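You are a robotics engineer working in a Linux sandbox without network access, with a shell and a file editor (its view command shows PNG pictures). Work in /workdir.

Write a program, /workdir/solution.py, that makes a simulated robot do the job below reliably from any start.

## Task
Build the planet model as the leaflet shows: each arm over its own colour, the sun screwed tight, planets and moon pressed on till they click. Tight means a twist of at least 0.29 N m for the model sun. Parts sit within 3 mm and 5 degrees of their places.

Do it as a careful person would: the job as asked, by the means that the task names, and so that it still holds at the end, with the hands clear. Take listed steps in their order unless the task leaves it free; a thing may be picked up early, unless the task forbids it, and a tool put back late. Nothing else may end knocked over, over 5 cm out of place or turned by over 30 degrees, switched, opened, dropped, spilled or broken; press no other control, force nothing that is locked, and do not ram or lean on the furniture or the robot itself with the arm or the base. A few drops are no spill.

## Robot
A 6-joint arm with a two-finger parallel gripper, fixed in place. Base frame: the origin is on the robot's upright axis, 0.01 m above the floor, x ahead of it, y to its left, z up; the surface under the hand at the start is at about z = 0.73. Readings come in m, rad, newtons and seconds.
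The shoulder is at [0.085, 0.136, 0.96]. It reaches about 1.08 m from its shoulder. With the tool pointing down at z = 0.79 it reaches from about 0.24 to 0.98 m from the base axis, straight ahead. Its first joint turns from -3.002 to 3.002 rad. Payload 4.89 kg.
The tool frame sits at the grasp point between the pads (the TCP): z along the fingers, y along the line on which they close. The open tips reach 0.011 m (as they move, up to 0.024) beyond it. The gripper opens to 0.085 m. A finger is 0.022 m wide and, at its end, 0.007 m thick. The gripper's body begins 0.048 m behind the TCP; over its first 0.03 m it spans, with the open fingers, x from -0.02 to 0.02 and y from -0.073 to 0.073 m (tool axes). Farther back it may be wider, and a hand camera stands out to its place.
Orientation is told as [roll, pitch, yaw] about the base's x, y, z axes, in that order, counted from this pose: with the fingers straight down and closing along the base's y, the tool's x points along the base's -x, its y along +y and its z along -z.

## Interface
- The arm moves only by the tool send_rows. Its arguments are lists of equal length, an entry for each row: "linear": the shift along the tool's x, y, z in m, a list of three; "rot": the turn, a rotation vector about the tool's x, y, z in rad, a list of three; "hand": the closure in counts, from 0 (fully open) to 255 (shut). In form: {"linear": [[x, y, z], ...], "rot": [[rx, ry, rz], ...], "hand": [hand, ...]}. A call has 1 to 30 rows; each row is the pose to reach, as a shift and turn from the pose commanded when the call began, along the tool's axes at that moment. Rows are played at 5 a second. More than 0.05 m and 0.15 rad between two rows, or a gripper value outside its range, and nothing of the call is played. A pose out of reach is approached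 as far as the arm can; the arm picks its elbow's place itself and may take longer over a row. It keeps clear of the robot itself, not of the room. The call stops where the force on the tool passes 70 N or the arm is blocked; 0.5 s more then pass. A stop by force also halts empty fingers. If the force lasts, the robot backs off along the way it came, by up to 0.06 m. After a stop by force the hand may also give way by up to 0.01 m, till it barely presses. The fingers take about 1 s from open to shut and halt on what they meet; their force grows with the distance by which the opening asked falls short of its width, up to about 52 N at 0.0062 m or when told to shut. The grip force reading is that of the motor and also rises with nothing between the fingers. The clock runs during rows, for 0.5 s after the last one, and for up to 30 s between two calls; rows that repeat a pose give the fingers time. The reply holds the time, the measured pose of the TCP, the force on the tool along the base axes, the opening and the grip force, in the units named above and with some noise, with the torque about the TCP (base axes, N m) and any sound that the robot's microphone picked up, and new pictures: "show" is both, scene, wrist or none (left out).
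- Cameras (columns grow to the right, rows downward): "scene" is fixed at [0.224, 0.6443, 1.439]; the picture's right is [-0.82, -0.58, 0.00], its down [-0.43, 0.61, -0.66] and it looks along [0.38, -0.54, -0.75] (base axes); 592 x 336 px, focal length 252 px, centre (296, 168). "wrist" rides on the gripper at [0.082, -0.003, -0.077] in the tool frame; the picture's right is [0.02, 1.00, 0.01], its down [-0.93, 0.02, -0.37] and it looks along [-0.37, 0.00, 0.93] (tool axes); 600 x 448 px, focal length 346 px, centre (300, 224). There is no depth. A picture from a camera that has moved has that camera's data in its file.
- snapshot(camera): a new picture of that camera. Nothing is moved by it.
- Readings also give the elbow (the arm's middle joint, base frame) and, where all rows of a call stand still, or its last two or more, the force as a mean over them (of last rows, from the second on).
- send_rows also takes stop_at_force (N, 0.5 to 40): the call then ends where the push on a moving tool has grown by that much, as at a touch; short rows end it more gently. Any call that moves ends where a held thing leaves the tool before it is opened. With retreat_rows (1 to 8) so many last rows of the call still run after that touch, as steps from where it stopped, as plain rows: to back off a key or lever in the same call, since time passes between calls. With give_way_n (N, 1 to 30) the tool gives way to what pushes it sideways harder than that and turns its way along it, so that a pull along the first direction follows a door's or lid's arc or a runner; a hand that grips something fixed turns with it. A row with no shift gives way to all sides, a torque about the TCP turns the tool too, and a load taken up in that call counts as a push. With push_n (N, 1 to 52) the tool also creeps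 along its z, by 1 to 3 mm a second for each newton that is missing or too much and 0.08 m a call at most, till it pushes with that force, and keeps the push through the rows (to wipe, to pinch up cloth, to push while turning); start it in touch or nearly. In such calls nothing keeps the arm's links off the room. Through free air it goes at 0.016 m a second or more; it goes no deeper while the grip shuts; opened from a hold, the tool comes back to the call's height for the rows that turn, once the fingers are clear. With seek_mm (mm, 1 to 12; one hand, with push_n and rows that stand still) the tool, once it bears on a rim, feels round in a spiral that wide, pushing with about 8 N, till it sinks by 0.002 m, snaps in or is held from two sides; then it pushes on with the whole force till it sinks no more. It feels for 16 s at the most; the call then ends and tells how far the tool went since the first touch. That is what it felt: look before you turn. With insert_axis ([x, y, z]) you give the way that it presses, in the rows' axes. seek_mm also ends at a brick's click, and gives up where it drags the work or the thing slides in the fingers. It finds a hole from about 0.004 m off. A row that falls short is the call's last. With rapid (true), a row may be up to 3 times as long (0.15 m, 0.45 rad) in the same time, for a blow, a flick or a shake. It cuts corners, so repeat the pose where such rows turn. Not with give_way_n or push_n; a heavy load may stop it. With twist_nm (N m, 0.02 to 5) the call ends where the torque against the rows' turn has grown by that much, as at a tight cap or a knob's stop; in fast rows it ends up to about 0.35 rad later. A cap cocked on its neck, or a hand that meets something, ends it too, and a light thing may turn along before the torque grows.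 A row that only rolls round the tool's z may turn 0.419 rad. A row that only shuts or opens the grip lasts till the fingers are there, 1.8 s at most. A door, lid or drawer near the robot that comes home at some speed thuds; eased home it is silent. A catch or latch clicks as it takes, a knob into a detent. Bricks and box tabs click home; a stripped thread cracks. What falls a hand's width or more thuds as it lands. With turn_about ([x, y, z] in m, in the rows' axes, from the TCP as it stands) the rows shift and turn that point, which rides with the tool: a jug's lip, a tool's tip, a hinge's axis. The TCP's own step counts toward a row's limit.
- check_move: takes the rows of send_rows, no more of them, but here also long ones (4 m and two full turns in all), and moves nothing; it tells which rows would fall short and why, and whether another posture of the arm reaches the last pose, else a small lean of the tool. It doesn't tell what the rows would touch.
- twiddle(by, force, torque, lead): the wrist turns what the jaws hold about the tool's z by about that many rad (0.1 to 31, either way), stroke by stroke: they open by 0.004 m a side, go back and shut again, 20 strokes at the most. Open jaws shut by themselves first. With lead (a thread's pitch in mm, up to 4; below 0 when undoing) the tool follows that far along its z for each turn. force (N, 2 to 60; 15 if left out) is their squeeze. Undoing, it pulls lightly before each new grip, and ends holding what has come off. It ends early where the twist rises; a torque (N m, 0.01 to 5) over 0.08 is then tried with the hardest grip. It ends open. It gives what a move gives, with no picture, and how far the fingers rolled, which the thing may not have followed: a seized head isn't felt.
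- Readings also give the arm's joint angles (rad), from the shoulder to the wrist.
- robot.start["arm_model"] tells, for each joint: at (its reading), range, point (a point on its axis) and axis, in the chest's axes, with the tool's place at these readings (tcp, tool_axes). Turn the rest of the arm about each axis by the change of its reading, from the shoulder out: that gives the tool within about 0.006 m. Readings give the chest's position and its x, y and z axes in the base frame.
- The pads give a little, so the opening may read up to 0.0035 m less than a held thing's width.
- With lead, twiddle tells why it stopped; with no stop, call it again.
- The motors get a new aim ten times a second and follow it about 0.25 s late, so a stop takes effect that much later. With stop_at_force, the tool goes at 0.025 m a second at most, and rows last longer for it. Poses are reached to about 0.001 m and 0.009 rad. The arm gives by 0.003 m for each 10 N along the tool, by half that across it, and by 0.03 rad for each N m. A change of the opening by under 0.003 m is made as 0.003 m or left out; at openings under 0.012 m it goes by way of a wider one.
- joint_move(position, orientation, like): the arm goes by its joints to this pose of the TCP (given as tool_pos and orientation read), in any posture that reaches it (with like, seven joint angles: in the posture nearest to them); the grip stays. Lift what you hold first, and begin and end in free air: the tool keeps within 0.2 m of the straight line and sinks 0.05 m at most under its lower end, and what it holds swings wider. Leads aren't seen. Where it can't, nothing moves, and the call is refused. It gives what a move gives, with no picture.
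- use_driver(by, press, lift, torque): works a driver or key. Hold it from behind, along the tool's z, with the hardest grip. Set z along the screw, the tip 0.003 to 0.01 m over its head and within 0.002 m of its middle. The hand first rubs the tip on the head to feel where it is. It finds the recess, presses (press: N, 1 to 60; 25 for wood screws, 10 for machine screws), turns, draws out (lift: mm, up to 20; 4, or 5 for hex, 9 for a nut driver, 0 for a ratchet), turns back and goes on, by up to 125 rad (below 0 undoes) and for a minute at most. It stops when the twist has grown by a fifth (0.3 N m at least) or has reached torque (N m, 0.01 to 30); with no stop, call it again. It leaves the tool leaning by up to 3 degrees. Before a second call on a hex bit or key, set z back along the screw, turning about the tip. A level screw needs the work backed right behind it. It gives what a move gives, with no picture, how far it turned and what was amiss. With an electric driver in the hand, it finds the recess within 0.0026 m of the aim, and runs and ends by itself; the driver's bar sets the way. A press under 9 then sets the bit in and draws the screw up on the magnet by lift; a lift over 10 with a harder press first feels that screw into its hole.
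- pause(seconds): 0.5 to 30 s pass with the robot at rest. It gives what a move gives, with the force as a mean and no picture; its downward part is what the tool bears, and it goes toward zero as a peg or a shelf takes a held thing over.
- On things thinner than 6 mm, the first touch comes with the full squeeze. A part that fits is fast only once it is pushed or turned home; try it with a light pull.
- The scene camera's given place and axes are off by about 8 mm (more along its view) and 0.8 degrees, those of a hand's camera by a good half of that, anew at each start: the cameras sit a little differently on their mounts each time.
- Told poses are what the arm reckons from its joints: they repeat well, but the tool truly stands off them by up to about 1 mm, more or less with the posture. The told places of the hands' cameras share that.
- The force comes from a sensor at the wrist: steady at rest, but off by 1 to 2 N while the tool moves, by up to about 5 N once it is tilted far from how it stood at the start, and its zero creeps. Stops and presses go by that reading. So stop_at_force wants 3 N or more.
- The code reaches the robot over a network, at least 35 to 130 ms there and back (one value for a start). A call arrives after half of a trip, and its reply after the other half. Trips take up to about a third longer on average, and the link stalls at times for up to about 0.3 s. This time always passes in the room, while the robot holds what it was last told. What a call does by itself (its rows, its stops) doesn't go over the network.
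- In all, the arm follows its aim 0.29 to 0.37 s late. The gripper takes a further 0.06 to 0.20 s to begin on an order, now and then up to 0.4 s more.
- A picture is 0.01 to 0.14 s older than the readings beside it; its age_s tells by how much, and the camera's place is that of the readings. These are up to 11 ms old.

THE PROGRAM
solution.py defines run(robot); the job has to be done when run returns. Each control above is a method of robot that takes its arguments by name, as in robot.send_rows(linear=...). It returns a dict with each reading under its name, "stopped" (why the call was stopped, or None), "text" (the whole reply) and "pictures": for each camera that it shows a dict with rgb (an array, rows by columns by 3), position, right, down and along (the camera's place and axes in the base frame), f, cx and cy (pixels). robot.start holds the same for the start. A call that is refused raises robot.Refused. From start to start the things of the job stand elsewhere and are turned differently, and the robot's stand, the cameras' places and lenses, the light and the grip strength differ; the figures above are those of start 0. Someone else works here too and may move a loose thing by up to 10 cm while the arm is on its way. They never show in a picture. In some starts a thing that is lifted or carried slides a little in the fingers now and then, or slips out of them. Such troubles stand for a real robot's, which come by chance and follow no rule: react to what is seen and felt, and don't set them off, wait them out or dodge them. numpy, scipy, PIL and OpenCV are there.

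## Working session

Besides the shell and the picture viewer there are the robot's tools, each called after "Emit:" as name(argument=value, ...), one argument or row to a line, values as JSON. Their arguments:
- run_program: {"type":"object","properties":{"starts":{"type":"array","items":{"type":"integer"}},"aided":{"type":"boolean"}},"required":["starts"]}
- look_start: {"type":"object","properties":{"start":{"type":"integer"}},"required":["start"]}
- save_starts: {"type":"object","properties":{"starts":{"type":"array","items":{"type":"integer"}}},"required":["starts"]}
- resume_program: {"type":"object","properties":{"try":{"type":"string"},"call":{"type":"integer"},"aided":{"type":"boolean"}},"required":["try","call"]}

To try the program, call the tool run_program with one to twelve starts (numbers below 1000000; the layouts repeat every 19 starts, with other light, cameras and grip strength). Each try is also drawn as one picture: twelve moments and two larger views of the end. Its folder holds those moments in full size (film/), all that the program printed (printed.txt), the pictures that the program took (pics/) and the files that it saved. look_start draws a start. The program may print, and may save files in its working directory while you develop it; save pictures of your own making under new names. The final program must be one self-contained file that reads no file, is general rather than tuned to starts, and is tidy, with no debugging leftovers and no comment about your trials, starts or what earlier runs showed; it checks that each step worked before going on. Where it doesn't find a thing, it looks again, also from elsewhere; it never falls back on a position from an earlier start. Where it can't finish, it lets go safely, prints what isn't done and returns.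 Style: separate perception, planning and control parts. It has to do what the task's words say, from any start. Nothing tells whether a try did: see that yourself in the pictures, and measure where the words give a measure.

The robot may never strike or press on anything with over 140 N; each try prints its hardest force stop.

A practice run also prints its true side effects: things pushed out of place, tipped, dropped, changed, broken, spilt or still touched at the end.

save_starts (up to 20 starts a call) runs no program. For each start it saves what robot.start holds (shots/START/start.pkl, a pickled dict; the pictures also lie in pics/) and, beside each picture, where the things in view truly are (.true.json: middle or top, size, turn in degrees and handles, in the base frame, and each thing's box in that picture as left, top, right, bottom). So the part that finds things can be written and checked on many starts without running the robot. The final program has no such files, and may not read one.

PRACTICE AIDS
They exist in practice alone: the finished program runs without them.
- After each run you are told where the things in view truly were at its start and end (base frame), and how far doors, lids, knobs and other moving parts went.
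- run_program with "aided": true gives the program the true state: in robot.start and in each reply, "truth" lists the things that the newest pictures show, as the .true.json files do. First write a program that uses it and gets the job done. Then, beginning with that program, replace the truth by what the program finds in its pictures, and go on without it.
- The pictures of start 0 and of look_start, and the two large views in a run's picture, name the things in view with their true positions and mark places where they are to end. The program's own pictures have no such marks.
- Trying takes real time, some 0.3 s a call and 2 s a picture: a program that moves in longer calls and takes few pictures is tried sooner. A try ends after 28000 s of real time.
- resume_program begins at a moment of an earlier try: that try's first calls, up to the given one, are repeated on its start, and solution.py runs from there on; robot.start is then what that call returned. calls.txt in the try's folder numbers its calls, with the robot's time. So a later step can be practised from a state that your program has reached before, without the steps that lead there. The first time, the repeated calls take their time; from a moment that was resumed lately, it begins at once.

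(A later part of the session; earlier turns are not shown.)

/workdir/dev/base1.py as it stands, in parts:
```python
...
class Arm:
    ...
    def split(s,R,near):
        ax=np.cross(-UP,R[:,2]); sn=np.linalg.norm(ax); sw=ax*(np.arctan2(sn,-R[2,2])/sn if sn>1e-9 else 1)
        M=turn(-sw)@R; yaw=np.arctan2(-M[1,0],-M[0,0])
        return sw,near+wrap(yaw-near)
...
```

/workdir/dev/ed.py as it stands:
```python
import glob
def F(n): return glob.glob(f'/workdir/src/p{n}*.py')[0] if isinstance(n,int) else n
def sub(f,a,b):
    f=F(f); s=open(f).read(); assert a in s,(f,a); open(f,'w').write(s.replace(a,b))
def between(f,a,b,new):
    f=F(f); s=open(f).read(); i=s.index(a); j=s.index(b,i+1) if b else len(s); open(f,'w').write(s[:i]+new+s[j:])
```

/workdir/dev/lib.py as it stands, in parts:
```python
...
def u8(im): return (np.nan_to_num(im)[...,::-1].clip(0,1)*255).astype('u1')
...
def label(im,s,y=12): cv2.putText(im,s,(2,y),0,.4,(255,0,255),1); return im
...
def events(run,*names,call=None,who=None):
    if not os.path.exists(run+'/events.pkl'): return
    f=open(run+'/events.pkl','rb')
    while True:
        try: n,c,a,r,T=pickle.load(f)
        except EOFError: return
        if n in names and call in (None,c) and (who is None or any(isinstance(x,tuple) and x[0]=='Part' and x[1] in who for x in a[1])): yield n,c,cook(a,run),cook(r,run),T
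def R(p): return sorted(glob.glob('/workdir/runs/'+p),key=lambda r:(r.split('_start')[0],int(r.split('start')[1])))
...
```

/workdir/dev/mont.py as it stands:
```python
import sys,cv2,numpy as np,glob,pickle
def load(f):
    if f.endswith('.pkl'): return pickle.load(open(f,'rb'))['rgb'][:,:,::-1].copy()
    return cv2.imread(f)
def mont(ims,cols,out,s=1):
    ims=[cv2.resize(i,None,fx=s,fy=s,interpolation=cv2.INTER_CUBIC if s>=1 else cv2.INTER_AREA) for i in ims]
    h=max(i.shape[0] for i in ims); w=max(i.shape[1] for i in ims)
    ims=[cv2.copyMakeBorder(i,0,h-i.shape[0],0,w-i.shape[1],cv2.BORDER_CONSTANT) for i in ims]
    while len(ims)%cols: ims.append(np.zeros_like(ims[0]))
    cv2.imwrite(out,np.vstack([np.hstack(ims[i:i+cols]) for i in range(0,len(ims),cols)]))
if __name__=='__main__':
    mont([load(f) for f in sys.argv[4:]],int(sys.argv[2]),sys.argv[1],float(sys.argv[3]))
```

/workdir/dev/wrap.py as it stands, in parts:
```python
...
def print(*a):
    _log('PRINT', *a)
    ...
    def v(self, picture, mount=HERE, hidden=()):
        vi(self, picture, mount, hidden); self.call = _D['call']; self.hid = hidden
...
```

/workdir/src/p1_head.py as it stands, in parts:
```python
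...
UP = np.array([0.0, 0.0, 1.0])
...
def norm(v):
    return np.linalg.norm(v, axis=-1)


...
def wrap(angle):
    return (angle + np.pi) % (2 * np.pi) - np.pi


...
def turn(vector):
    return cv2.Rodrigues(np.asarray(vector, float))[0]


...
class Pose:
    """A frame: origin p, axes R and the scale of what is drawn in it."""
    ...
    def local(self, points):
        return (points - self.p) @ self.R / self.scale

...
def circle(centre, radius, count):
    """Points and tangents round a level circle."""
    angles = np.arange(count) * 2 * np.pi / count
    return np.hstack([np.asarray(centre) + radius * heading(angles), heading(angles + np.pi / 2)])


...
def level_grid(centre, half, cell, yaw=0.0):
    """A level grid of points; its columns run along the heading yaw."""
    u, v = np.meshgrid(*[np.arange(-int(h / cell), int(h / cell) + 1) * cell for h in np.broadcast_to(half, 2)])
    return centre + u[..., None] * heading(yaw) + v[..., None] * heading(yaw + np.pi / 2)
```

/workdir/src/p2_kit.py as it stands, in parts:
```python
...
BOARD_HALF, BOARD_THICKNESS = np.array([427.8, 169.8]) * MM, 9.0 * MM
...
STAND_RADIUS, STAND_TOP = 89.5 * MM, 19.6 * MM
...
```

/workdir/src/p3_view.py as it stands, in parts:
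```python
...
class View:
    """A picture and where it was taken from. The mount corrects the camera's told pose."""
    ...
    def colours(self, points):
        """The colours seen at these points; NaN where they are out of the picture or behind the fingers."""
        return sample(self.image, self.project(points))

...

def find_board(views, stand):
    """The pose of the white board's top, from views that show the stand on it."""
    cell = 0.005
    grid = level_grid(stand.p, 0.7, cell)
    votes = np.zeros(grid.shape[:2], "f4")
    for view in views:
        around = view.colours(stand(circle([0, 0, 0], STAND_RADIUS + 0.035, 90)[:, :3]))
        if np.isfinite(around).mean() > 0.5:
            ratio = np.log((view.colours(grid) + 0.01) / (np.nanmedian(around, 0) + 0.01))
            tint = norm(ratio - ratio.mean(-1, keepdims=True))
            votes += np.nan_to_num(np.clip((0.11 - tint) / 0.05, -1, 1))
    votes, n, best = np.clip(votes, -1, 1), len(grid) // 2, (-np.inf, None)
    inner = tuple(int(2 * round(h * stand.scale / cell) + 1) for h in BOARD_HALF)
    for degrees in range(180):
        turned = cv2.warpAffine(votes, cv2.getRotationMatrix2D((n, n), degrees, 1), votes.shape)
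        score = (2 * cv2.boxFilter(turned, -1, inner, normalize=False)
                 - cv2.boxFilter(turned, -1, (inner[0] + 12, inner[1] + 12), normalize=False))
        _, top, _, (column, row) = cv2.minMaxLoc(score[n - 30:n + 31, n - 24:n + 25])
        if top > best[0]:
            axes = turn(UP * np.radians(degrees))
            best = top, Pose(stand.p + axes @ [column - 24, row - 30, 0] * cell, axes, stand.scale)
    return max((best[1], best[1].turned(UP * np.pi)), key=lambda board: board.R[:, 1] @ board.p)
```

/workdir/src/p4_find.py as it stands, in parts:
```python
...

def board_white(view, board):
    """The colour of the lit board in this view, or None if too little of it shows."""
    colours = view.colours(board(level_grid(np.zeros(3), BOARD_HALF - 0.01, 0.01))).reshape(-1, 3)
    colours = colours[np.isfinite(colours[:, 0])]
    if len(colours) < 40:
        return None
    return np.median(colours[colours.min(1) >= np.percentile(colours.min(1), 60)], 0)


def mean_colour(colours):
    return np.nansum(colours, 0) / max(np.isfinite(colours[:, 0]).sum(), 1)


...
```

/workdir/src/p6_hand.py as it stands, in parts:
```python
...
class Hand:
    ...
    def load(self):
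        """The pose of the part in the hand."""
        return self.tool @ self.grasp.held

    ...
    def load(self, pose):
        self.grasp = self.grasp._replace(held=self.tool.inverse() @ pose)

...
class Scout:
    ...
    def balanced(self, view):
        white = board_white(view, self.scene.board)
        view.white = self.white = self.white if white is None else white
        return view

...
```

```bash
cd /workdir; grep -v "     \. " runs/037_start89/log.txt | grep -v -E "route|sight_stand" | python3 -c "
import sys,re
for l in sys.stdin:
    c=int(l.split()[0])
    if not (c<290 or c>465): continue
    if ' locate ' in l:
        a,b=l.rsplit('->',1)
        print(a[:34], re.findall(r'(?:moon|sun):<[^>]*>',b), len(re.findall('<',b)))
    elif 'refresh' not in l: print(re.sub(r'\(v[v0-9 ]*\)','V',l.rstrip())[:190])
"; grep route runs/037_start89/log.txt | awk '$1>=681' | cut -c1-200 | tail -28 | head -12
```

```text
  15   35.6 calibrate (V (<654.8 141.8 745.0 y40.5 t0.3> <655.5 139.2 745.0 y40.5 t0.4> <658.7 148.6 745.0 y40.5 t0.4> <664.7 147.4 745.0 y40.5 t0.2> <655.5 144.2 745.0 y40.4 t0.5> <662.4 13
  15   35.6 read_sectors (V <661.1 143.3 747.0 y40.2 t0.0>) -> {blue arm:4, teal arm:2, brown arm:7, orange arm:3, red arm:5, green arm:1, yellow arm:6, grey arm:0}
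  53  111.2 refine_board (<851.5 117.7 747.0 y-59.0 t0.0> V) -> <916.9 -75.8 747.0 y122.6 t0.0> 11.2s
  91  190.7 refine_board (<916.9 -75.8 747.0 y122.6 t0.0> V) -> <918.4 -71.7 747.0 y125.9 t0.0> 19.1s
  91  190.7 find_leaflet (V <918.4 -71.7 747.0 y125.9 t0.0>) -> <803.8 -240.9 738.3 y143.4 t0.0> 8.0s
  91  190.7 locate ((blue arm teal ['moon:<805.8 -191.2 751.2 y0.0 t0.0>'] 14
  91  190.7 locate ((sun Jupiter U [] 0
 139  305.0 locate ((blue arm teal ['moon:<805.6 -190.7 751.9 y0.0 t0.0>'] 11
 206  458.5 locate ((blue arm teal ['moon:<805.9 -191.1 750.6 y0.0 t0.0>'] 8
 213  507.8 locate ((sun Jupiter U ['moon:<705.9 -249.0 763.3 y0.0 t0.0>'] 1
 221  527.1 locate ((sun Jupiter U ['sun:<717.5 -347.3 759.6 y0.0 t0.0>'] 3
 229  543.5 locate ((Jupiter Uranu ['moon:<732.3 -254.5 752.7 y0.0 t0.0>'] 2
 240  575.6 locate ((Uranus moon M ['moon:<856.0 -27.5 756.6 y0.0 t0.0>'] 2
 246  590.9 locate ((green arm Ura ['moon:<923.2 -107.1 753.1 y0.0 t0.0>'] 2
 246  590.9 PRINT moon: it isn't where it seemed to be
 252  604.8 locate ((Uranus moon V ['moon:<920.3 -107.5 754.5 y0.0 t0.0>'] 1
 252  604.8 identify ( moon V) -> True  0.42
 252  604.8 orient_ball (moon <920.2 -107.5 754.5 y0.0 t0.0> V <918.4 -71.7 747.0 y125.9 t0.0> True) -> (<920.2 -107.5 754.5 y0.0 t0.0> [-0.4543 -0.7868 -0.4178])
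 254  608.3 orient_ball (moon <920.3 -107.5 754.7 y0.0 t0.0> V <918.4 -71.7 747.0 y125.9 t0.0> True) -> (<920.3 -107.5 754.7 y0.0 t0.0> [ 0.7142  0.5616 -0.4178])
 256  615.0 orient_ball (moon <920.3 -107.5 754.7 y0.0 t0.0> V <918.4 -71.7 747.0 y125.9 t0.0> True) -> (<920.3 -107.5 754.7 y0.0 t0.0> None)
 256  615.0 inspect ( moon) -> <920.3 -107.5 754.7 y0.0 t0.0> 1.2s
 256  615.0 grasp ( grey arm T1 0 [430]) -> (<1.2 0.0 23.9 y30.1 t174.0> 0.02795 0.03995 [0. 0. 1.])
 256  615.0 > install ( blue arm)
 260  624.3 locate ((blue arm brow [] 3
 260  624.3 identify ( blue arm V) -> True  0.61
 260  624.3 inspect ( blue arm) -> <808.8 298.6 746.9 y72.5 t0.9> 3.9s
 260  624.3 grasp ( blue arm T1 -0.864) -> (<0.0 0.0 26.0 y10.0 t180.0> 0.02795 0.03995 [0. 0. 1.])
 260  624.3 > pick ( blue arm (<0.0 0.0 26.0 y10.0 t180.0> 0.02795 0.03995 [0. 0. 1.]))
 263  634.8 confirm (blue arm <808.8 298.6 746.9 y72.5 t0.9> v263) -> <808.9 298.6 746.9 y72.6 t0.9>
 266  640.3 measure_held (blue arm <809.1 298.5 746.9 y72.5 t0.9> <808.8 299.0 773.3 y82.3 t179.4> v266 False) -> <809.0 298.6 746.9 y72.5 t0.5>
 274  653.3 measure_held (blue arm <661.0 144.0 914.6 y-139.8 t0.2> <660.9 143.7 941.0 y-130.0 t179.5> v274 True) -> <661.2 143.8 914.3 y-139.6 t0.9>
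 274  653.3 track_stand (<661.1 143.3 747.0 y40.2 t0.0> v274) -> <661.1 143.3 747.0 y40.3 t0.0>
 276  658.2 lower ( <661.1 143.3 828.4 y-139.7 t0.0> 0.068 9 0.005) -> -0.001669  end<661.4 143.4 826.7 y-140.0 t0.2>
 280  664.6 track_stand (<661.1 143.3 747.0 y40.3 t0.0> v280) -> <661.0 143.5 747.0 y40.2 t0.0>
 280  664.6 shows_mounted (blue arm <661.0 143.5 771.7 y-139.8 t0.0> 0.05673 v280) -> True
 280  664.6 grasp ( grey arm T1 0 [430]) -> (<-0.0 -0.0 24.0 y30.0 t180.0> 0.02795 0.03995 [0. 0. 1.])
 280  664.6 > install ( teal arm)
 286  677.2 locate ((teal arm brow [] 2
 286  677.2 identify ( teal arm V) -> True  0.52
 286  677.2 inspect ( teal arm) -> <952.7 306.3 746.7 y81.5 t0.1> 2.5s
 286  677.2 grasp ( teal arm T1 -1.24) -> (<-2.4 0.0 23.7 y-30.6 t168.0> 0.02795 0.03995 [0. 0. 1.])
 286  677.2 > pick ( teal arm (<-2.4 0.0 23.7 y-30.6 t168.0> 0.02795 0.03995 [0. 0. 1.]))
 289  684.6 confirm (teal arm <952.7 306.3 746.7 y81.5 t0.1> v289) -> <952.8 306.4 746.7 y81.7 t0.1>
 469 1048.4 track_stand (<663.1 144.0 747.0 y40.1 t0.0> v469) -> <663.1 143.6 747.0 y40.0 t0.0>
 469 1048.4 shows_mounted (sleeve <663.1 143.6 862.1 y-5.0 t0.0> 0 v469) -> True
 469 1048.4 > install ( sun)
 469 1048.4 locate ((sun Jupiter U [] 0
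 479 1077.6 locate ((sun Jupiter U [] 0
 533 1169.5 locate ((sun Jupiter S ['moon:<920.4 -106.7 755.1 y0.0 t0.0>'] 4
 606 1314.4 locate ((sun Jupiter S ['moon:<920.6 -106.9 755.1 y0.0 t0.0>'] 4
 606 1314.4 PRINT sun: it is nowhere to be seen
 606 1314.4 > install ( sun)
 612 1347.1 locate_on_peg (sun <663.1 143.6 900.2 y-5.0 t0.0> 0.0133 V) -> None
 666 1435.5 locate ((sun Jupiter S ['sun:<717.6 -348.1 758.5 y0.0 t0.0>', 'moon:<920.6 -106.8 754.8 y0.0 t0.0>'] 5
 679 1487.6 locate ((sun Jupiter U ['sun:<717.9 -347.8 760.0 y0.0 t0.0>'] 3
 679 1487.6 identify ( sun V) -> True  0.60
 681 1491.7 orient_ball (sun <718.0 -347.7 760.0 y0.0 t0.0> V <918.4 -71.7 747.0 y125.9 t0.0> True) -> (<718.0 -347.7 760.0 y-13.4 t51.4> [ 0.5873  0.5061 -0.6317])
 681 1491.7 orient_ball (sun <718.0 -347.7 760.1 y-13.4 t51.4> V <918.4 -71.7 747.0 y125.9 t0.0> True) -> (<718.0 -347.7 760.1 y-13.4 t51.4> [ 0.5873  0.5061 -0.6317])
 681 1491.7 orient_ball (sun <718.0 -347.7 760.0 y-13.4 t51.4> V <918.4 -71.7 747.0 y125.9 t0.0> True) -> (<718.0 -347.7 760.0 y-13.4 t51.4> [ 0.5873  0.5061 -0.6317])
 681 1491.7 orient_ball (sun <718.0 -347.7 760.0 y-13.4 t51.4> V <918.4 -71.7 747.0 y125.9 t0.0> True) -> (<718.0 -347.7 760.0 y-13.4 t51.4> [ 0.5873  0.5061 -0.6317])
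 681 1491.7 orient_ball (sun <718.0 -347.7 760.1 y-13.4 t51.4> V <918.4 -71.7 747.0 y125.9 t0.0> True) -> (<718.0 -347.7 760.1 y-13.4 t51.4> [ 0.5873  0.5061 -0.6317])
 681 1491.7 inspect ( sun) -> <718.0 -347.7 760.1 y-13.4 t51.4> 31.6s
 681 1491.7 > rehouse ( sun)
 681 1491.7 grasp ( sun T60 -3.868) -> (<0.0 0.0 12.8 y-142.6 t170.2> 0.04503 0.05703 [-0.5421 -0.3923  0.7431])
 681 1491.7 > pick ( sun (<0.0 0.0 12.8 y-142.6 t170.2> 0.04503 0.05703 [-0.5421 -0.3923  0.7431]))
 682 1503.2 PRINT sun: there is no clear way to it
 682 1503.2 > install ( sun)
 684 1507.1 locate ((sun Uranus) ( ['sun:<718.3 -346.8 759.4 y-13.4 t51.4>'] 1
 684 1507.1 identify ( sun V) -> True  0.57
 686 1513.6 orient_ball (sun <718.1 -347.1 759.8 y-13.4 t51.4> V <918.4 -71.7 747.0 y125.9 t0.0> True) -> (<718.1 -347.1 759.8 y0.0 t0.0> [ 0.7535 -0.1821 -0.6317])
 688 1520.1 orient_ball (sun <718.1 -347.0 759.6 y0.0 t0.0> V <918.4 -71.7 747.0 y125.9 t0.0> True) -> (<718.1 -347.0 759.6 y0.0 t0.0> [-0.5233  0.572  -0.6317])
 690 1529.0 orient_ball (sun <718.1 -347.2 759.7 y0.0 t0.0> V <918.4 -71.7 747.0 y125.9 t0.0> True) -> (<718.1 -347.2 759.7 y0.0 t0.0> [ 0.5233  0.572  -0.6317])
 692 1534.1 orient_ball (sun <718.1 -347.3 759.7 y0.0 t0.0> V <918.4 -71.7 747.0 y125.9 t0.0> True) -> (<718.1 -347.3 759.7 y-12.3 t55.0> [ 0.5233  0.572  -0.6317])
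 694 1538.4 orient_ball (sun <718.1 -347.2 759.6 y-12.3 t55.0> V <918.4 -71.7 747.0 y125.9 t0.0> True) -> (<718.1 -347.2 759.6 y-12.3 t55.0> [ 0.5233  0.572  -0.6317])
 694 1538.4 inspect ( sun) -> <718.1 -347.2 759.6 y-12.3 t55.0> 10.8s
 694 1538.4 > rehouse ( sun)
 694 1538.4 grasp ( sun T60 1.05) -> (<0.0 0.0 12.8 y-122.2 t161.0> 0.04503 0.05703 [-0.3296 -0.4867  0.809 ])
 694 1538.4 > pick ( sun (<0.0 0.0 12.8 y-122.2 t161.0> 0.04503 0.05703 [-0.3296 -0.4867  0.809 ]))
 697 1543.2 confirm (sun <718.1 -347.2 759.6 y-12.3 t55.0> v697) -> <718.1 -347.7 759.6 y-12.3 t55.0>
 700 1548.7 measure_held (sun <718.0 -347.7 759.6 y-12.3 t55.0> <713.8 -353.9 769.6 y-124.2 t143.7> v700 False) -> <718.9 -346.9 759.6 y-12.3 t55.0>
 701 1550.3 > set_down ( T60)
 701 1550.3 PRINT sun: there is no clear way to its place
 701 1550.3 > set_down ( T61)
 701 1550.3 PRINT sun: there is no clear way to its place
 701 1550.3 > set_down ( T61)
 701 1550.3 PRINT sun: there is no clear way to its place
 701 1550.3 > set_down ( T61)
 701 1550.3 PRINT sun: there is no clear way to its place
 701 1550.3 > set_down ( T61)
 703 1555.8 PRINT Not done: fitting sun, fitting Jupiter, fitting Saturn, fitting Uranus, fitting Neptune, fitting moon, fitting Mercury, fitting Venus, fitting Earth, fitting Mars, tighteni
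 692 1534.1 route ( <687.0 -381.3 812.8 y-146.2 t144.6> <700.5 -418.2 824.6 y-132.7 t142.5> 0.0568) -> (<700.5 -418.2 824.6 y-132.7 t142.5>)  
 695 1540.8 route ( <701.2 -418.6 824.3 y-132.6 t142.6> <700.0 -373.9 803.9 y-124.1 t144.0> 0.0568) -> (<700.0 -373.9 803.9 y-124.1 t144.0>)  
 701 1550.3 route ( <699.5 -374.6 802.7 y-124.1 t143.7> <803.2 -66.6 824.3 y-123.9 t161.2> 0.0448 [[-0.001  -0.0003  0.0132  0.0225]]) -> None  
 701 1550.3 route ( <699.5 -374.6 802.7 y-124.1 t143.7> <801.5 -66.4 824.3 y-93.9 t161.2> 0.0448 [[-0.001  -0.0003  0.0132  0.0225]]) -> None  
 701 1550.3 route ( <699.5 -374.6 802.7 y-124.1 t143.7> <804.5 -67.7 824.3 y-153.9 t161.2> 0.0448 [[-0.001  -0.0003  0.0132  0.0225]]) -> None  
 701 1550.3 route ( <699.5 -374.6 802.7 y-124.1 t143.7> <762.2 -10.0 824.3 y-123.9 t161.2> 0.0448 [[-0.001  -0.0003  0.0132  0.0225]]) -> None  
 701 1550.3 route ( <699.5 -374.6 802.7 y-124.1 t143.7> <799.9 -67.1 824.3 y-63.9 t161.2> 0.0448 [[-0.001  -0.0003  0.0132  0.0225]]) -> None  
 701 1550.3 route ( <699.5 -374.6 802.7 y-124.1 t143.7> <798.4 -61.9 821.5 y115.8 t143.7> 0.0448 [[-0.001  -0.0003  0.0132  0.0225]]) -> None  
 701 1550.3 route ( <699.5 -374.6 802.7 y-124.1 t143.7> <802.8 -61.2 821.5 y85.8 t143.7> 0.0448 [[-0.001  -0.0003  0.0132  0.0225]]) -> None  
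 701 1550.3 route ( <699.5 -374.6 802.7 y-124.1 t143.7> <807.0 -62.7 821.5 y55.8 t143.7> 0.0448 [[-0.001  -0.0003  0.0132  0.0225]]) -> None  
 701 1550.3 route ( <699.5 -374.6 802.7 y-124.1 t143.7> <766.0 -6.1 821.5 y55.8 t143.7> 0.0448 [[-0.001  -0.0003  0.0132  0.0225]]) -> None  
 701 1550.3 route ( <699.5 -374.6 802.7 y-124.1 t143.7> <809.8 -66.2 821.5 y25.8 t143.7> 0.0448 [[-0.001  -0.0003  0.0132  0.0225]]) -> None  
```

View /workdir/runs/037_start89/film.png

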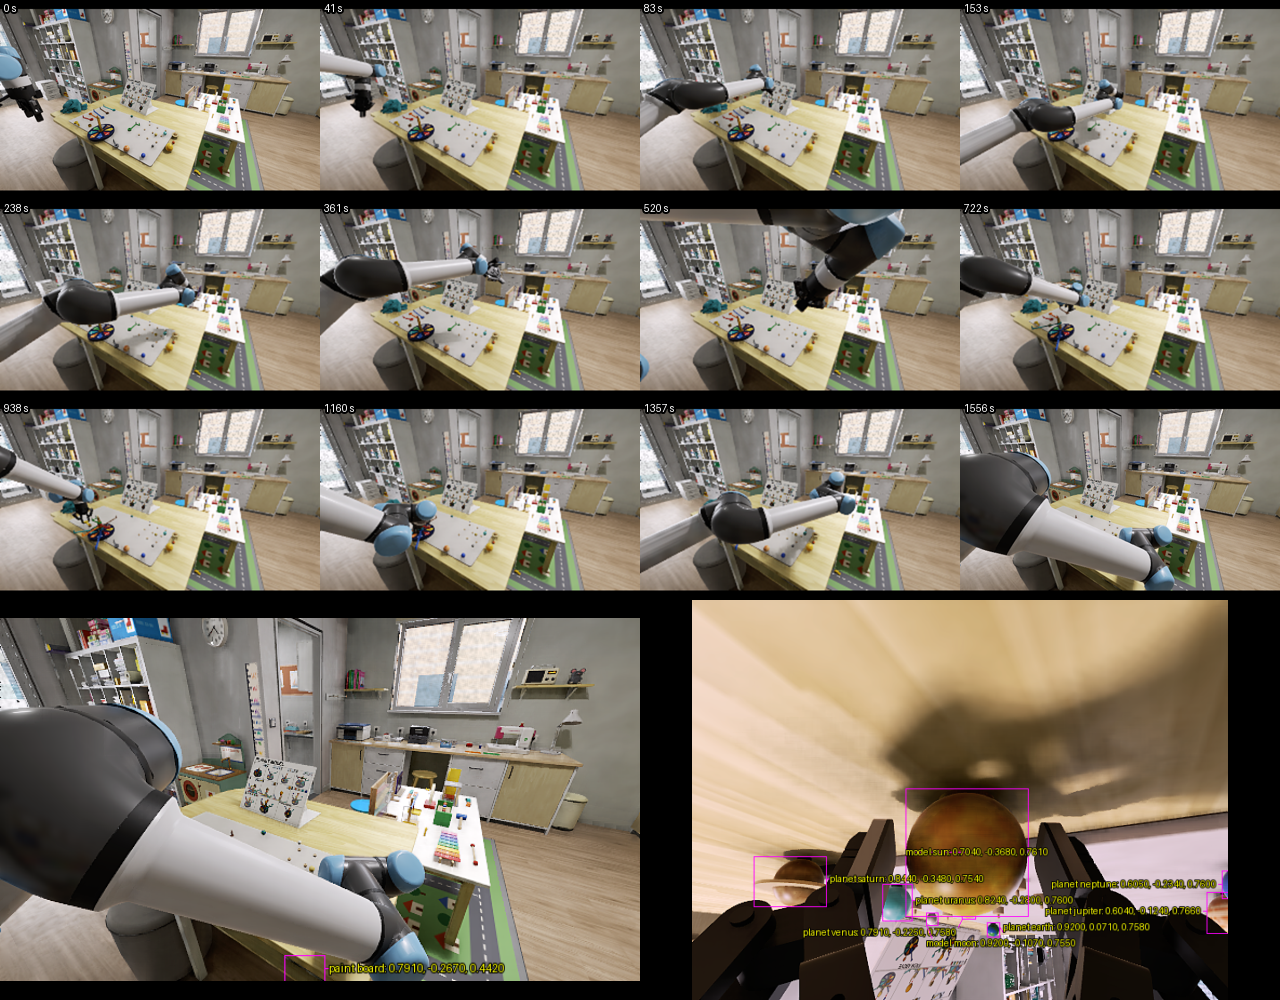

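```bash
cd /workdir/dev; cat > brd.py <<'E'
from lib import *
def scene_view(run):
    j=json.load(open(run+'/pics/000_scene.json')); rgb=cv2.imread(run+'/pics/000_scene.png')[:,:,::-1].copy()
    return j,rgb
def case(run):
    for n,c,a,r,T in list(events(run,'read_sectors'))[:1]:
        return a[0],a[1]
E
python - <<'E'
from brd import *
print(scene_view(R('037_start89')[0])[0])
ims=[]
for rn in ('037_start89','036_start89','035_start71','035_start79'):
    run=R(rn)[0]; views,stand=case(run)
    cell = 0.005
    grid = level_grid(stand.p, 0.7, cell); tot=0
    for view in views:
        around = view.colours(stand(circle([0, 0, 0], STAND_RADIUS + 0.035, 90)[:, :3]))
        ratio = np.log((view.colours(grid) + 0.01) / (np.nanmedian(around, 0) + 0.01))
        tint = norm(ratio - ratio.mean(-1, keepdims=True))
        v= np.nan_to_num(np.clip((0.11 - tint) / 0.05, -1, 1))*(np.isfinite(around).mean() > 0.5); tot=tot+v
        ims.append(label(u8(np.dstack([v*.5+.5]*3)),'%.2f'%np.isfinite(around).mean()))
    ims.append(u8(np.dstack([tot.clip(-1,1)*.5+.5]*3)))
    if rn=='037_start89': ims+=[u8(view.colours(grid)) for view in views]+[ims[0]*0]
mont(ims,8,'/workdir/tmp/m.png',.8)
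E
```

```text
{'position': [0.2289, -0.4962, 1.2909], 'right': [0.397, -0.9178, 0.0], 'down': [-0.3575, -0.1547, -0.921], 'along': [0.8453, 0.3657, -0.3895], 'f': 211.2, 'cx': 296.0, 'cy': 168.0, 'age_s': 0.101}
```

View /workdir/tmp/m.png

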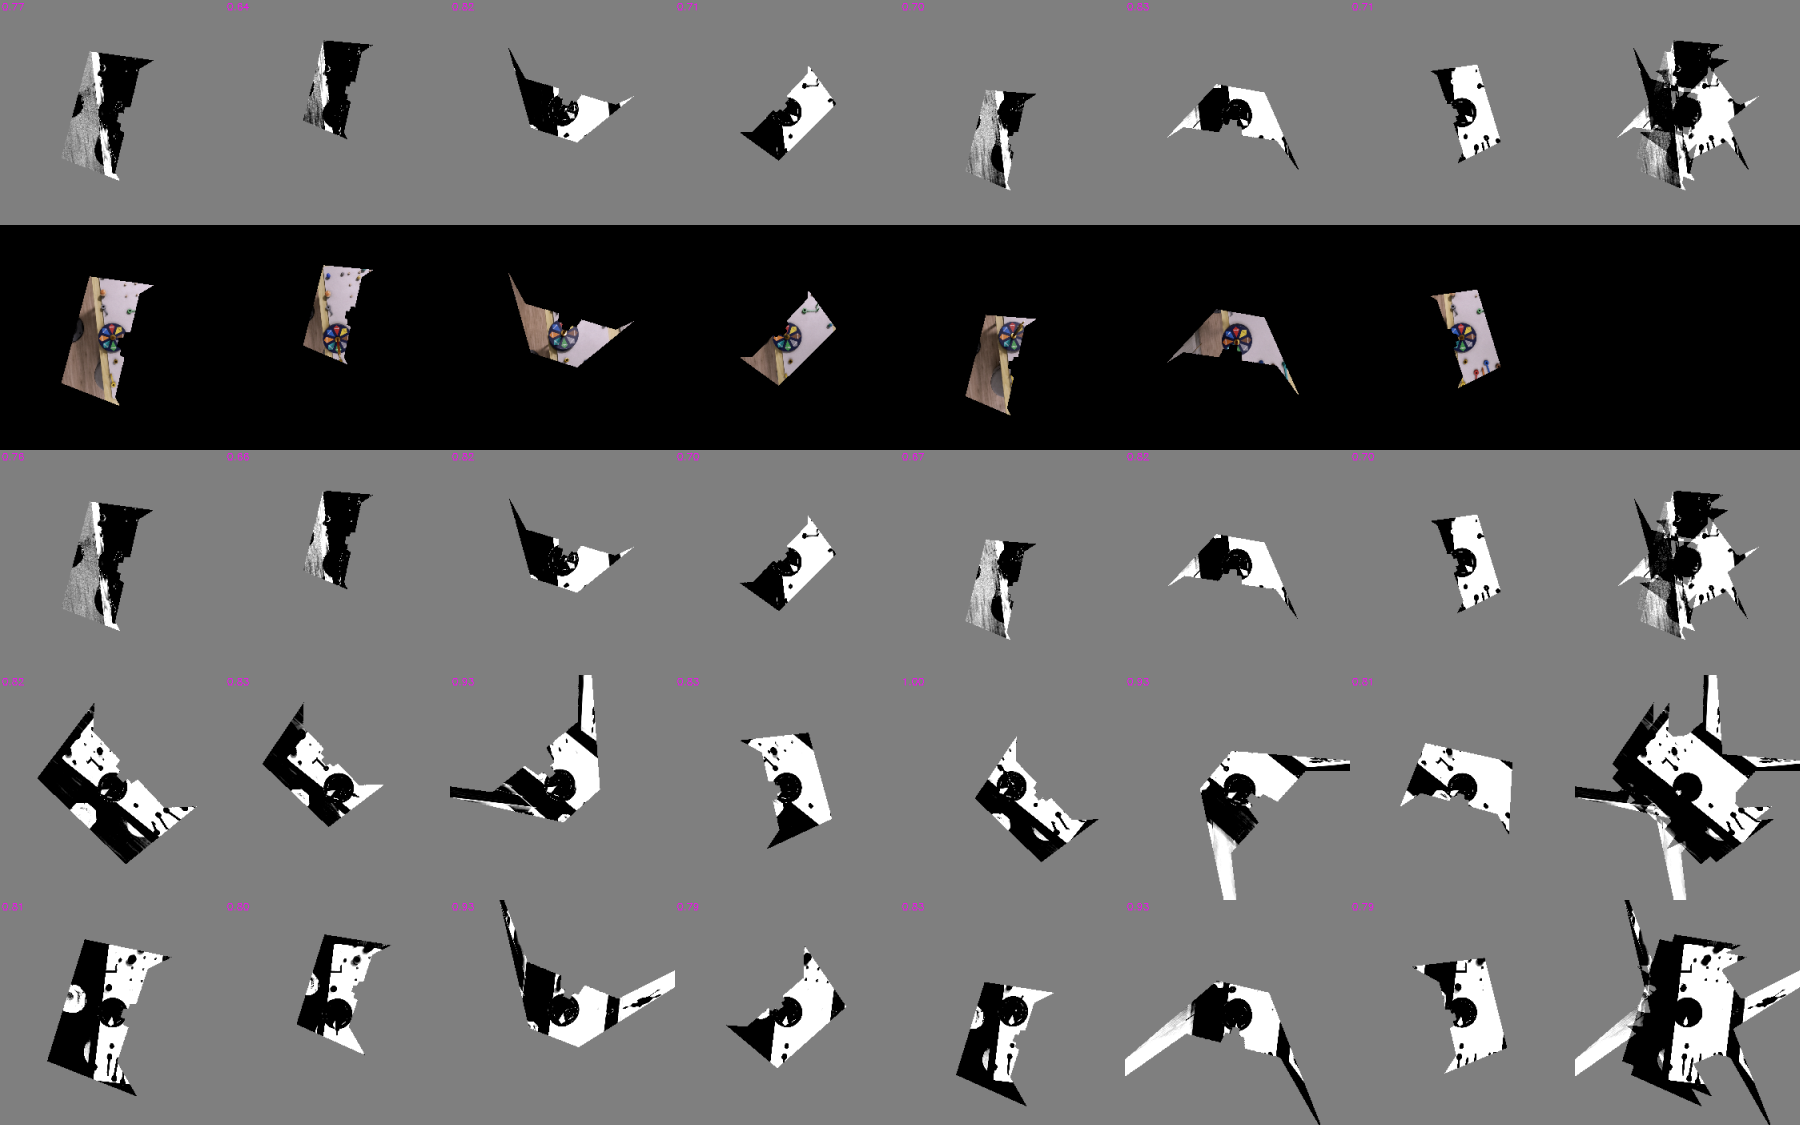

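```bash
cd /workdir && cat > tmp/e.py <<'E'
import sys; sys.path.insert(0,'/workdir/dev')
from ed import *
between(4,'def board_white(','def mean_colour(','')
sub(3,'def find_board(','''def white_among(view, points):
    """The colour of the lit board, on which many of these points lie; None if too few of them show."""
    colours = view.colours(points).reshape(-1, 3)
    colours = colours[np.isfinite(colours[:, 0])]
    if len(colours) < 40:
        return None
    return np.median(colours[colours.min(1) >= np.percentile(colours.min(1), 60)], 0)


def find_board(''')
sub(3,'''        around = view.colours(stand(circle([0, 0, 0], STAND_RADIUS + 0.035, 90)[:, :3]))
        if np.isfinite(around).mean() > 0.5:
            ratio = np.log((view.colours(grid) + 0.01) / (np.nanmedian(around, 0) + 0.01))
''','''        white = white_among(view, stand(circle([0, 0, 0], STAND_RADIUS + 0.035, 90)[:, :3]))
        if white is not None:
            ratio = np.log((view.colours(grid) + 0.01) / (white + 0.01))
''')
sub(6,'''board_white(view, self.scene.board)''','''white_among(view, self.scene.board(level_grid(np.zeros(3), BOARD_HALF - 0.01, 0.01)))''')
E
python tmp/e.py; cd dev; cat > t_fb.py <<'E'
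from brd import *
for run in sum([R(x) for x in sys.argv[1:]],[]):
    if not case(run): continue
    views,stand=case(run); j,rgb=scene_view(run); S=View(dict(j,rgb=rgb))
    ref=[r for n,c,a,r,T in events(run,'refine_board')][-1]
    if 'start89' in run: ref=Pose([.781,.0969,.7474],turn(UP*np.radians(-96.3)))
    out=run[-12:]+' stand at %s'%(ref.local(stand.p)[:2]*1000).round()
    for V in (views+[S],views):
        b=find_board(V,stand); d=ref.local(b.p)*1000
        out+=' | %5.0f %4.0f %5.1f'%(d[0],d[1],np.degrees(wrap(b.yaw-ref.yaw)))
    print(out,flush=True)
E
(timeout 560 python t_fb.py '03[0-3]*' > ../tmp/e1.txt &); timeout 560 python t_fb.py '03[5-7]*' > ../tmp/e2.txt; sleep 30; paste ../tmp/e1.txt ../tmp/e2.txt
```

```text
/032_start44 stand at [-63.  22.] |     6    2  -0.2 |     6    2  -0.2	/035_start68 stand at [-29. -21.] |     6   -1  -0.5 |     1   -1  -0.5
/032_start45 stand at [-27. -97.] |    -6   -2  -0.1 |    -1   -2  -0.1	/035_start69 stand at [2. 5.] |     7    0  -1.0 |    -3    0  -0.0
/032_start46 stand at [ 13. -31.] |    -7   -1   0.2 |     3   -0   0.2	/035_start70 stand at [ -34. -128.] |    -9   -4   0.3 |     1    1   0.3
/032_start47 stand at [ 42. -82.] |     0   -1   0.4 |     0   -1   0.4	/035_start71 stand at [  64. -112.] |    -6    3   0.2 |    -1   -2   0.2
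/032_start48 stand at [ -56. -100.] |     6   -1   0.0 |    -1   -0   1.0	/035_start72 stand at [ -6. -83.] |    -6    3  -0.2 |    -1   -2  -0.2
/032_start49 stand at [-30. -21.] |    -4   -1  -0.4 |    -4   -1  -0.4	/035_start73 stand at [-55. -16.] |    -5   -1  -0.1 |     4   -1  -0.1
/032_start50 stand at [2. 5.] |     7    0  -0.1 |    -3    0  -0.1	/035_start74 stand at [-5. 23.] |   -15    4   0.3 |     5    4   0.3
/032_start51 stand at [ -33. -128.] |     2    6   0.3 |    -3    1   0.3	/035_start75 stand at [-78.  -5.] |    10   -1  -0.8 |     0   -1  -0.8
/032_start52 stand at [  65. -112.] |     4   -2   0.2 |     1   -1  -0.8	/035_start76 stand at [-11. -28.] |    -6    2   0.2 |    -1    2   0.2
/032_start53 stand at [ -6. -83.] |    -0    3  -0.2 |    -0   -2  -0.2	/035_start77 stand at [-18. -77.] |   -18    2   0.1 |    -2    2   0.1
/032_start54 stand at [-55. -16.] |     9    4  -0.1 |    -1   -1  -0.1	/035_start78 stand at [-27.   4.] |    -1   -1   0.3 |    -1   -1   0.3
/032_start55 stand at [-5. 23.] |     5   -1   0.2 |     0   -1   0.2	/035_start79 stand at [   5. -100.] |    -6   -1   0.4 |    -1   -1   0.4
/033_start56 stand at [-78.  -4.] |     5    7   1.2 |     0   -1  -0.8	/036_start69 stand at [3. 5.] |     8   -0  -1.0 |    -2    0  -0.0
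/033_start57 stand at [-11. -28.] |    14    2   0.2 |    -6    1   0.2	/036_start75 stand at [-78.  -5.] |    10   -1  -0.8 |     0   -1  -0.8
/033_start58 stand at [-17. -77.] |     3    2   0.1 |    -2    2   0.1	/036_start80 stand at [  7. -95.] |     2    4   0.4 |     8   -1  -0.6
/033_start59 stand at [-28.   4.] |     9   -1   0.3 |    -1   -1   0.3	/036_start81 stand at [-34.   4.] |   -19    4   0.2 |     1   -1   0.2
/033_start60 stand at [   5. -100.] |   -16   -1   0.4 |    -1   -1   0.4	/036_start82 stand at [-64.  22.] |     0   -3  -0.2 |     0    2  -0.2
/033_start61 stand at [  7. -95.] |    -4    4   0.5 |     1   -1   0.5	/036_start83 stand at [-27. -97.] |    -0    3  -0.1 |    -0   -2  -0.1
/033_start62 stand at [-35.   4.] |    -4   -2  -0.8 |     1   -1   0.2	/036_start84 stand at [ 13. -31.] |    -2   -1   0.2 |    -2   -1   0.2
/033_start63 stand at [-64.  22.] |     6    2  -0.2 |     1    2  -0.2	/036_start85 stand at [ 43. -82.] |    -2    4  -0.6 |     2   -1   0.4
/033_start64 stand at [-27. -97.] |    20    3  -0.1 |    -1   -2  -0.1	/036_start86 stand at [ -56. -100.] |    -9   -1   0.1 |     1   -1   0.1
/033_start65 stand at [ 13. -31.] |    -2   -1   0.3 |    -2   -1   0.3	/036_start87 stand at [-29. -21.] |     6   -1  -0.4 |     1   -1   0.6
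/033_start66 stand at [ 42. -82.] |   -10    4   0.4 |     0   -1   0.4	/036_start88 stand at [2. 5.] |     2    0  -0.0 |    -3    0  -0.0
/033_start67 stand at [ -56. -100.] |   -10    4   0.1 |    -4   -1   0.1	/036_start89 stand at [ -33. -124.] |   -14   11   0.3 |     1    1   0.3
	/037_start89 stand at [ -33. -124.] |   -14   11   0.3 |    -4    1   0.3
	/037_start90 stand at [  65. -112.] |    -1   -2   0.2 |     1   -1  -0.8
	/037_start91 stand at [ -7. -83.] |    17   -1   0.9 |    -2   -2  -0.1
	/037_start92 stand at [-55. -16.] |    -6   -0   0.9 |    -1   -1  -0.1
	/037_start93 stand at [-5. 23.] |    10    4   0.2 |    -0   -1   0.2
	/037_start94 stand at [-78.  -5.] |    -5    7   1.2 |     0    1   0.2
	/037_start95 stand at [-10. -28.] |    10    1   0.1 |    -5    1   0.1
	/037_start96 stand at [-18. -77.] |    -2   -3   0.2 |    -2    2   0.2
	/037_start97 stand at [-28.   4.] |     4   -1   0.3 |    -1   -1   0.3
	/037_start98 stand at [   5. -100.] |    -5    4   0.4 |    -0   -1   0.4
	/037_start99 stand at [  7. -95.] |    -4   -1   0.5 |     1   -1   0.5
	037_start100 stand at [-35.   4.] |     5    4   0.1 |     0   -1   0.1
```

```bash
cd /workdir && ls && ls runs | tail -15 && wc -l src/*.py && cat dev/hl.sh dev/lg.sh dev/pr.sh && dev/pr.sh '037*'
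```

```text
dev
pics
runs
shots
solution.py
src
start0
tmp
036_start87
036_start88
036_start89
037_start100
037_start89
037_start90
037_start91
037_start92
037_start93
037_start94
037_start95
037_start96
037_start97
037_start98
037_start99
   124 src/p1_head.py
   199 src/p2_kit.py
   192 src/p3_view.py
   485 src/p4_find.py
   444 src/p5_plan.py
   338 src/p6_hand.py
   290 src/p7_job.py
  2072 total
#!/bin/bash
# high-level log
grep "PRINT\| > \|inspect (\|lower (\|DROP\|Error" /workdir/runs/$1/log.txt | awk -v a=${2:-0} -v b=${3:-9999} '$1>=a && $1<=b' | cut -c1-${4:-170} | uniq -s 12 -c | sed 's/^ *1 / /; s/  */ /g'
#!/bin/bash
# lg.sh RUN FROM TO [width]
grep -v "route\|refresh (\|locate ((" /workdir/runs/$1/log.txt | awk -v a=$2 -v b=$3 '$1>=a && $1<=b' | sed 's/stopped in row \([0-9]*\): \(.\{28\}\)[^[]*\[.stopped[^,]*/STOP\1 \2 /; s/stop_at_force/saf/' | cut -c1-${4:-200}
#!/bin/bash
for r in /workdir/runs/$1; do echo "== $(basename $r) $(tail -1 $r/log.txt | cut -c1-12)"; grep -h "PRINT\|DROP\|tighten\|Error" $r/log.txt | cut -c1-110 | awk '{c=$1; $1="";$2=""; sub("PRINT ",""); if($0==p){n++}else{if(NR>1)printf "%s; ",(n>1?" x" n:""); printf "%s%s",c,$0;n=1}; p=$0} END{print (n>1?" x" n:"")}' | sed 's/  / /g'; done
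== 037_start100  643 1349.8 
371 tighten () -> 0.43; 643 The model is built, with the sun tightened to 0.43 N m.
== 037_start89  703 1555.8 
246 moon: it isn't where it seemed to be; 427 grey arm: it has been moved; 606 sun: it is nowhere to be seen; 682 sun: there is no clear way to it; 701 sun: there is no clear way to its place x4; 703 Not done: fitting sun, fitting Jupiter, fitting Saturn, fitting Uranus, fitting Neptune, fit
== 037_start90 1137 2450.7 
106 moon: it isn't where it seemed to be; 292 moon: the arm stopped on its way; 406 moon: it is nowhere to be seen; 773 tighten () -> 0.41; 1137 The model is built, with the sun tightened to 0.41 N m.
== 037_start91  686 1513.8 
349 tighten () -> 0.34; 686 The model is built, with the sun tightened to 0.34 N m.
== 037_start92  588 1239.2 
355 tighten () -> 0.37; 588 The model is built, with the sun tightened to 0.37 N m.
== 037_start93  635 1389.1 
102 moon: it has been moved; 402 tighten () -> 0.38; 635 The model is built, with the sun tightened to 0.38 N m.
== 037_start94  636 1365.9 
308 tighten () -> 0.08; 349 tighten () -> 0.41; 636 The model is built, with the sun tightened to 0.41 N m.
== 037_start95  639 1410.8 
407 tighten () -> 0.42; 639 The model is built, with the sun tightened to 0.42 N m.
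== 037_start96  633 1320.2 
337 tighten () -> 0.39; 481 moon: it doesn't click; 633 The model is built, with the sun tightened to 0.39 N m.
== 037_start97  769 1590.6 
231 yellow arm: it slipped out of the fingers; 439 tighten () -> 0.45; 487 Saturn: it slipped out of the fingers; 769 The model is built, with the sun tightened to 0.45 N m.
== 037_start98  667 1411.1 
91 teal arm: it has been moved; 120 teal arm: it doesn't go down the post; 357 tighten () -> 0.05; 401 tighten () -> 0.48; 667 The model is built, with the sun tightened to 0.48 N m.
== 037_start99  624 1372.3 
333 tighten () -> 0.44; 624 The model is built, with the sun tightened to 0.44 N m.
```

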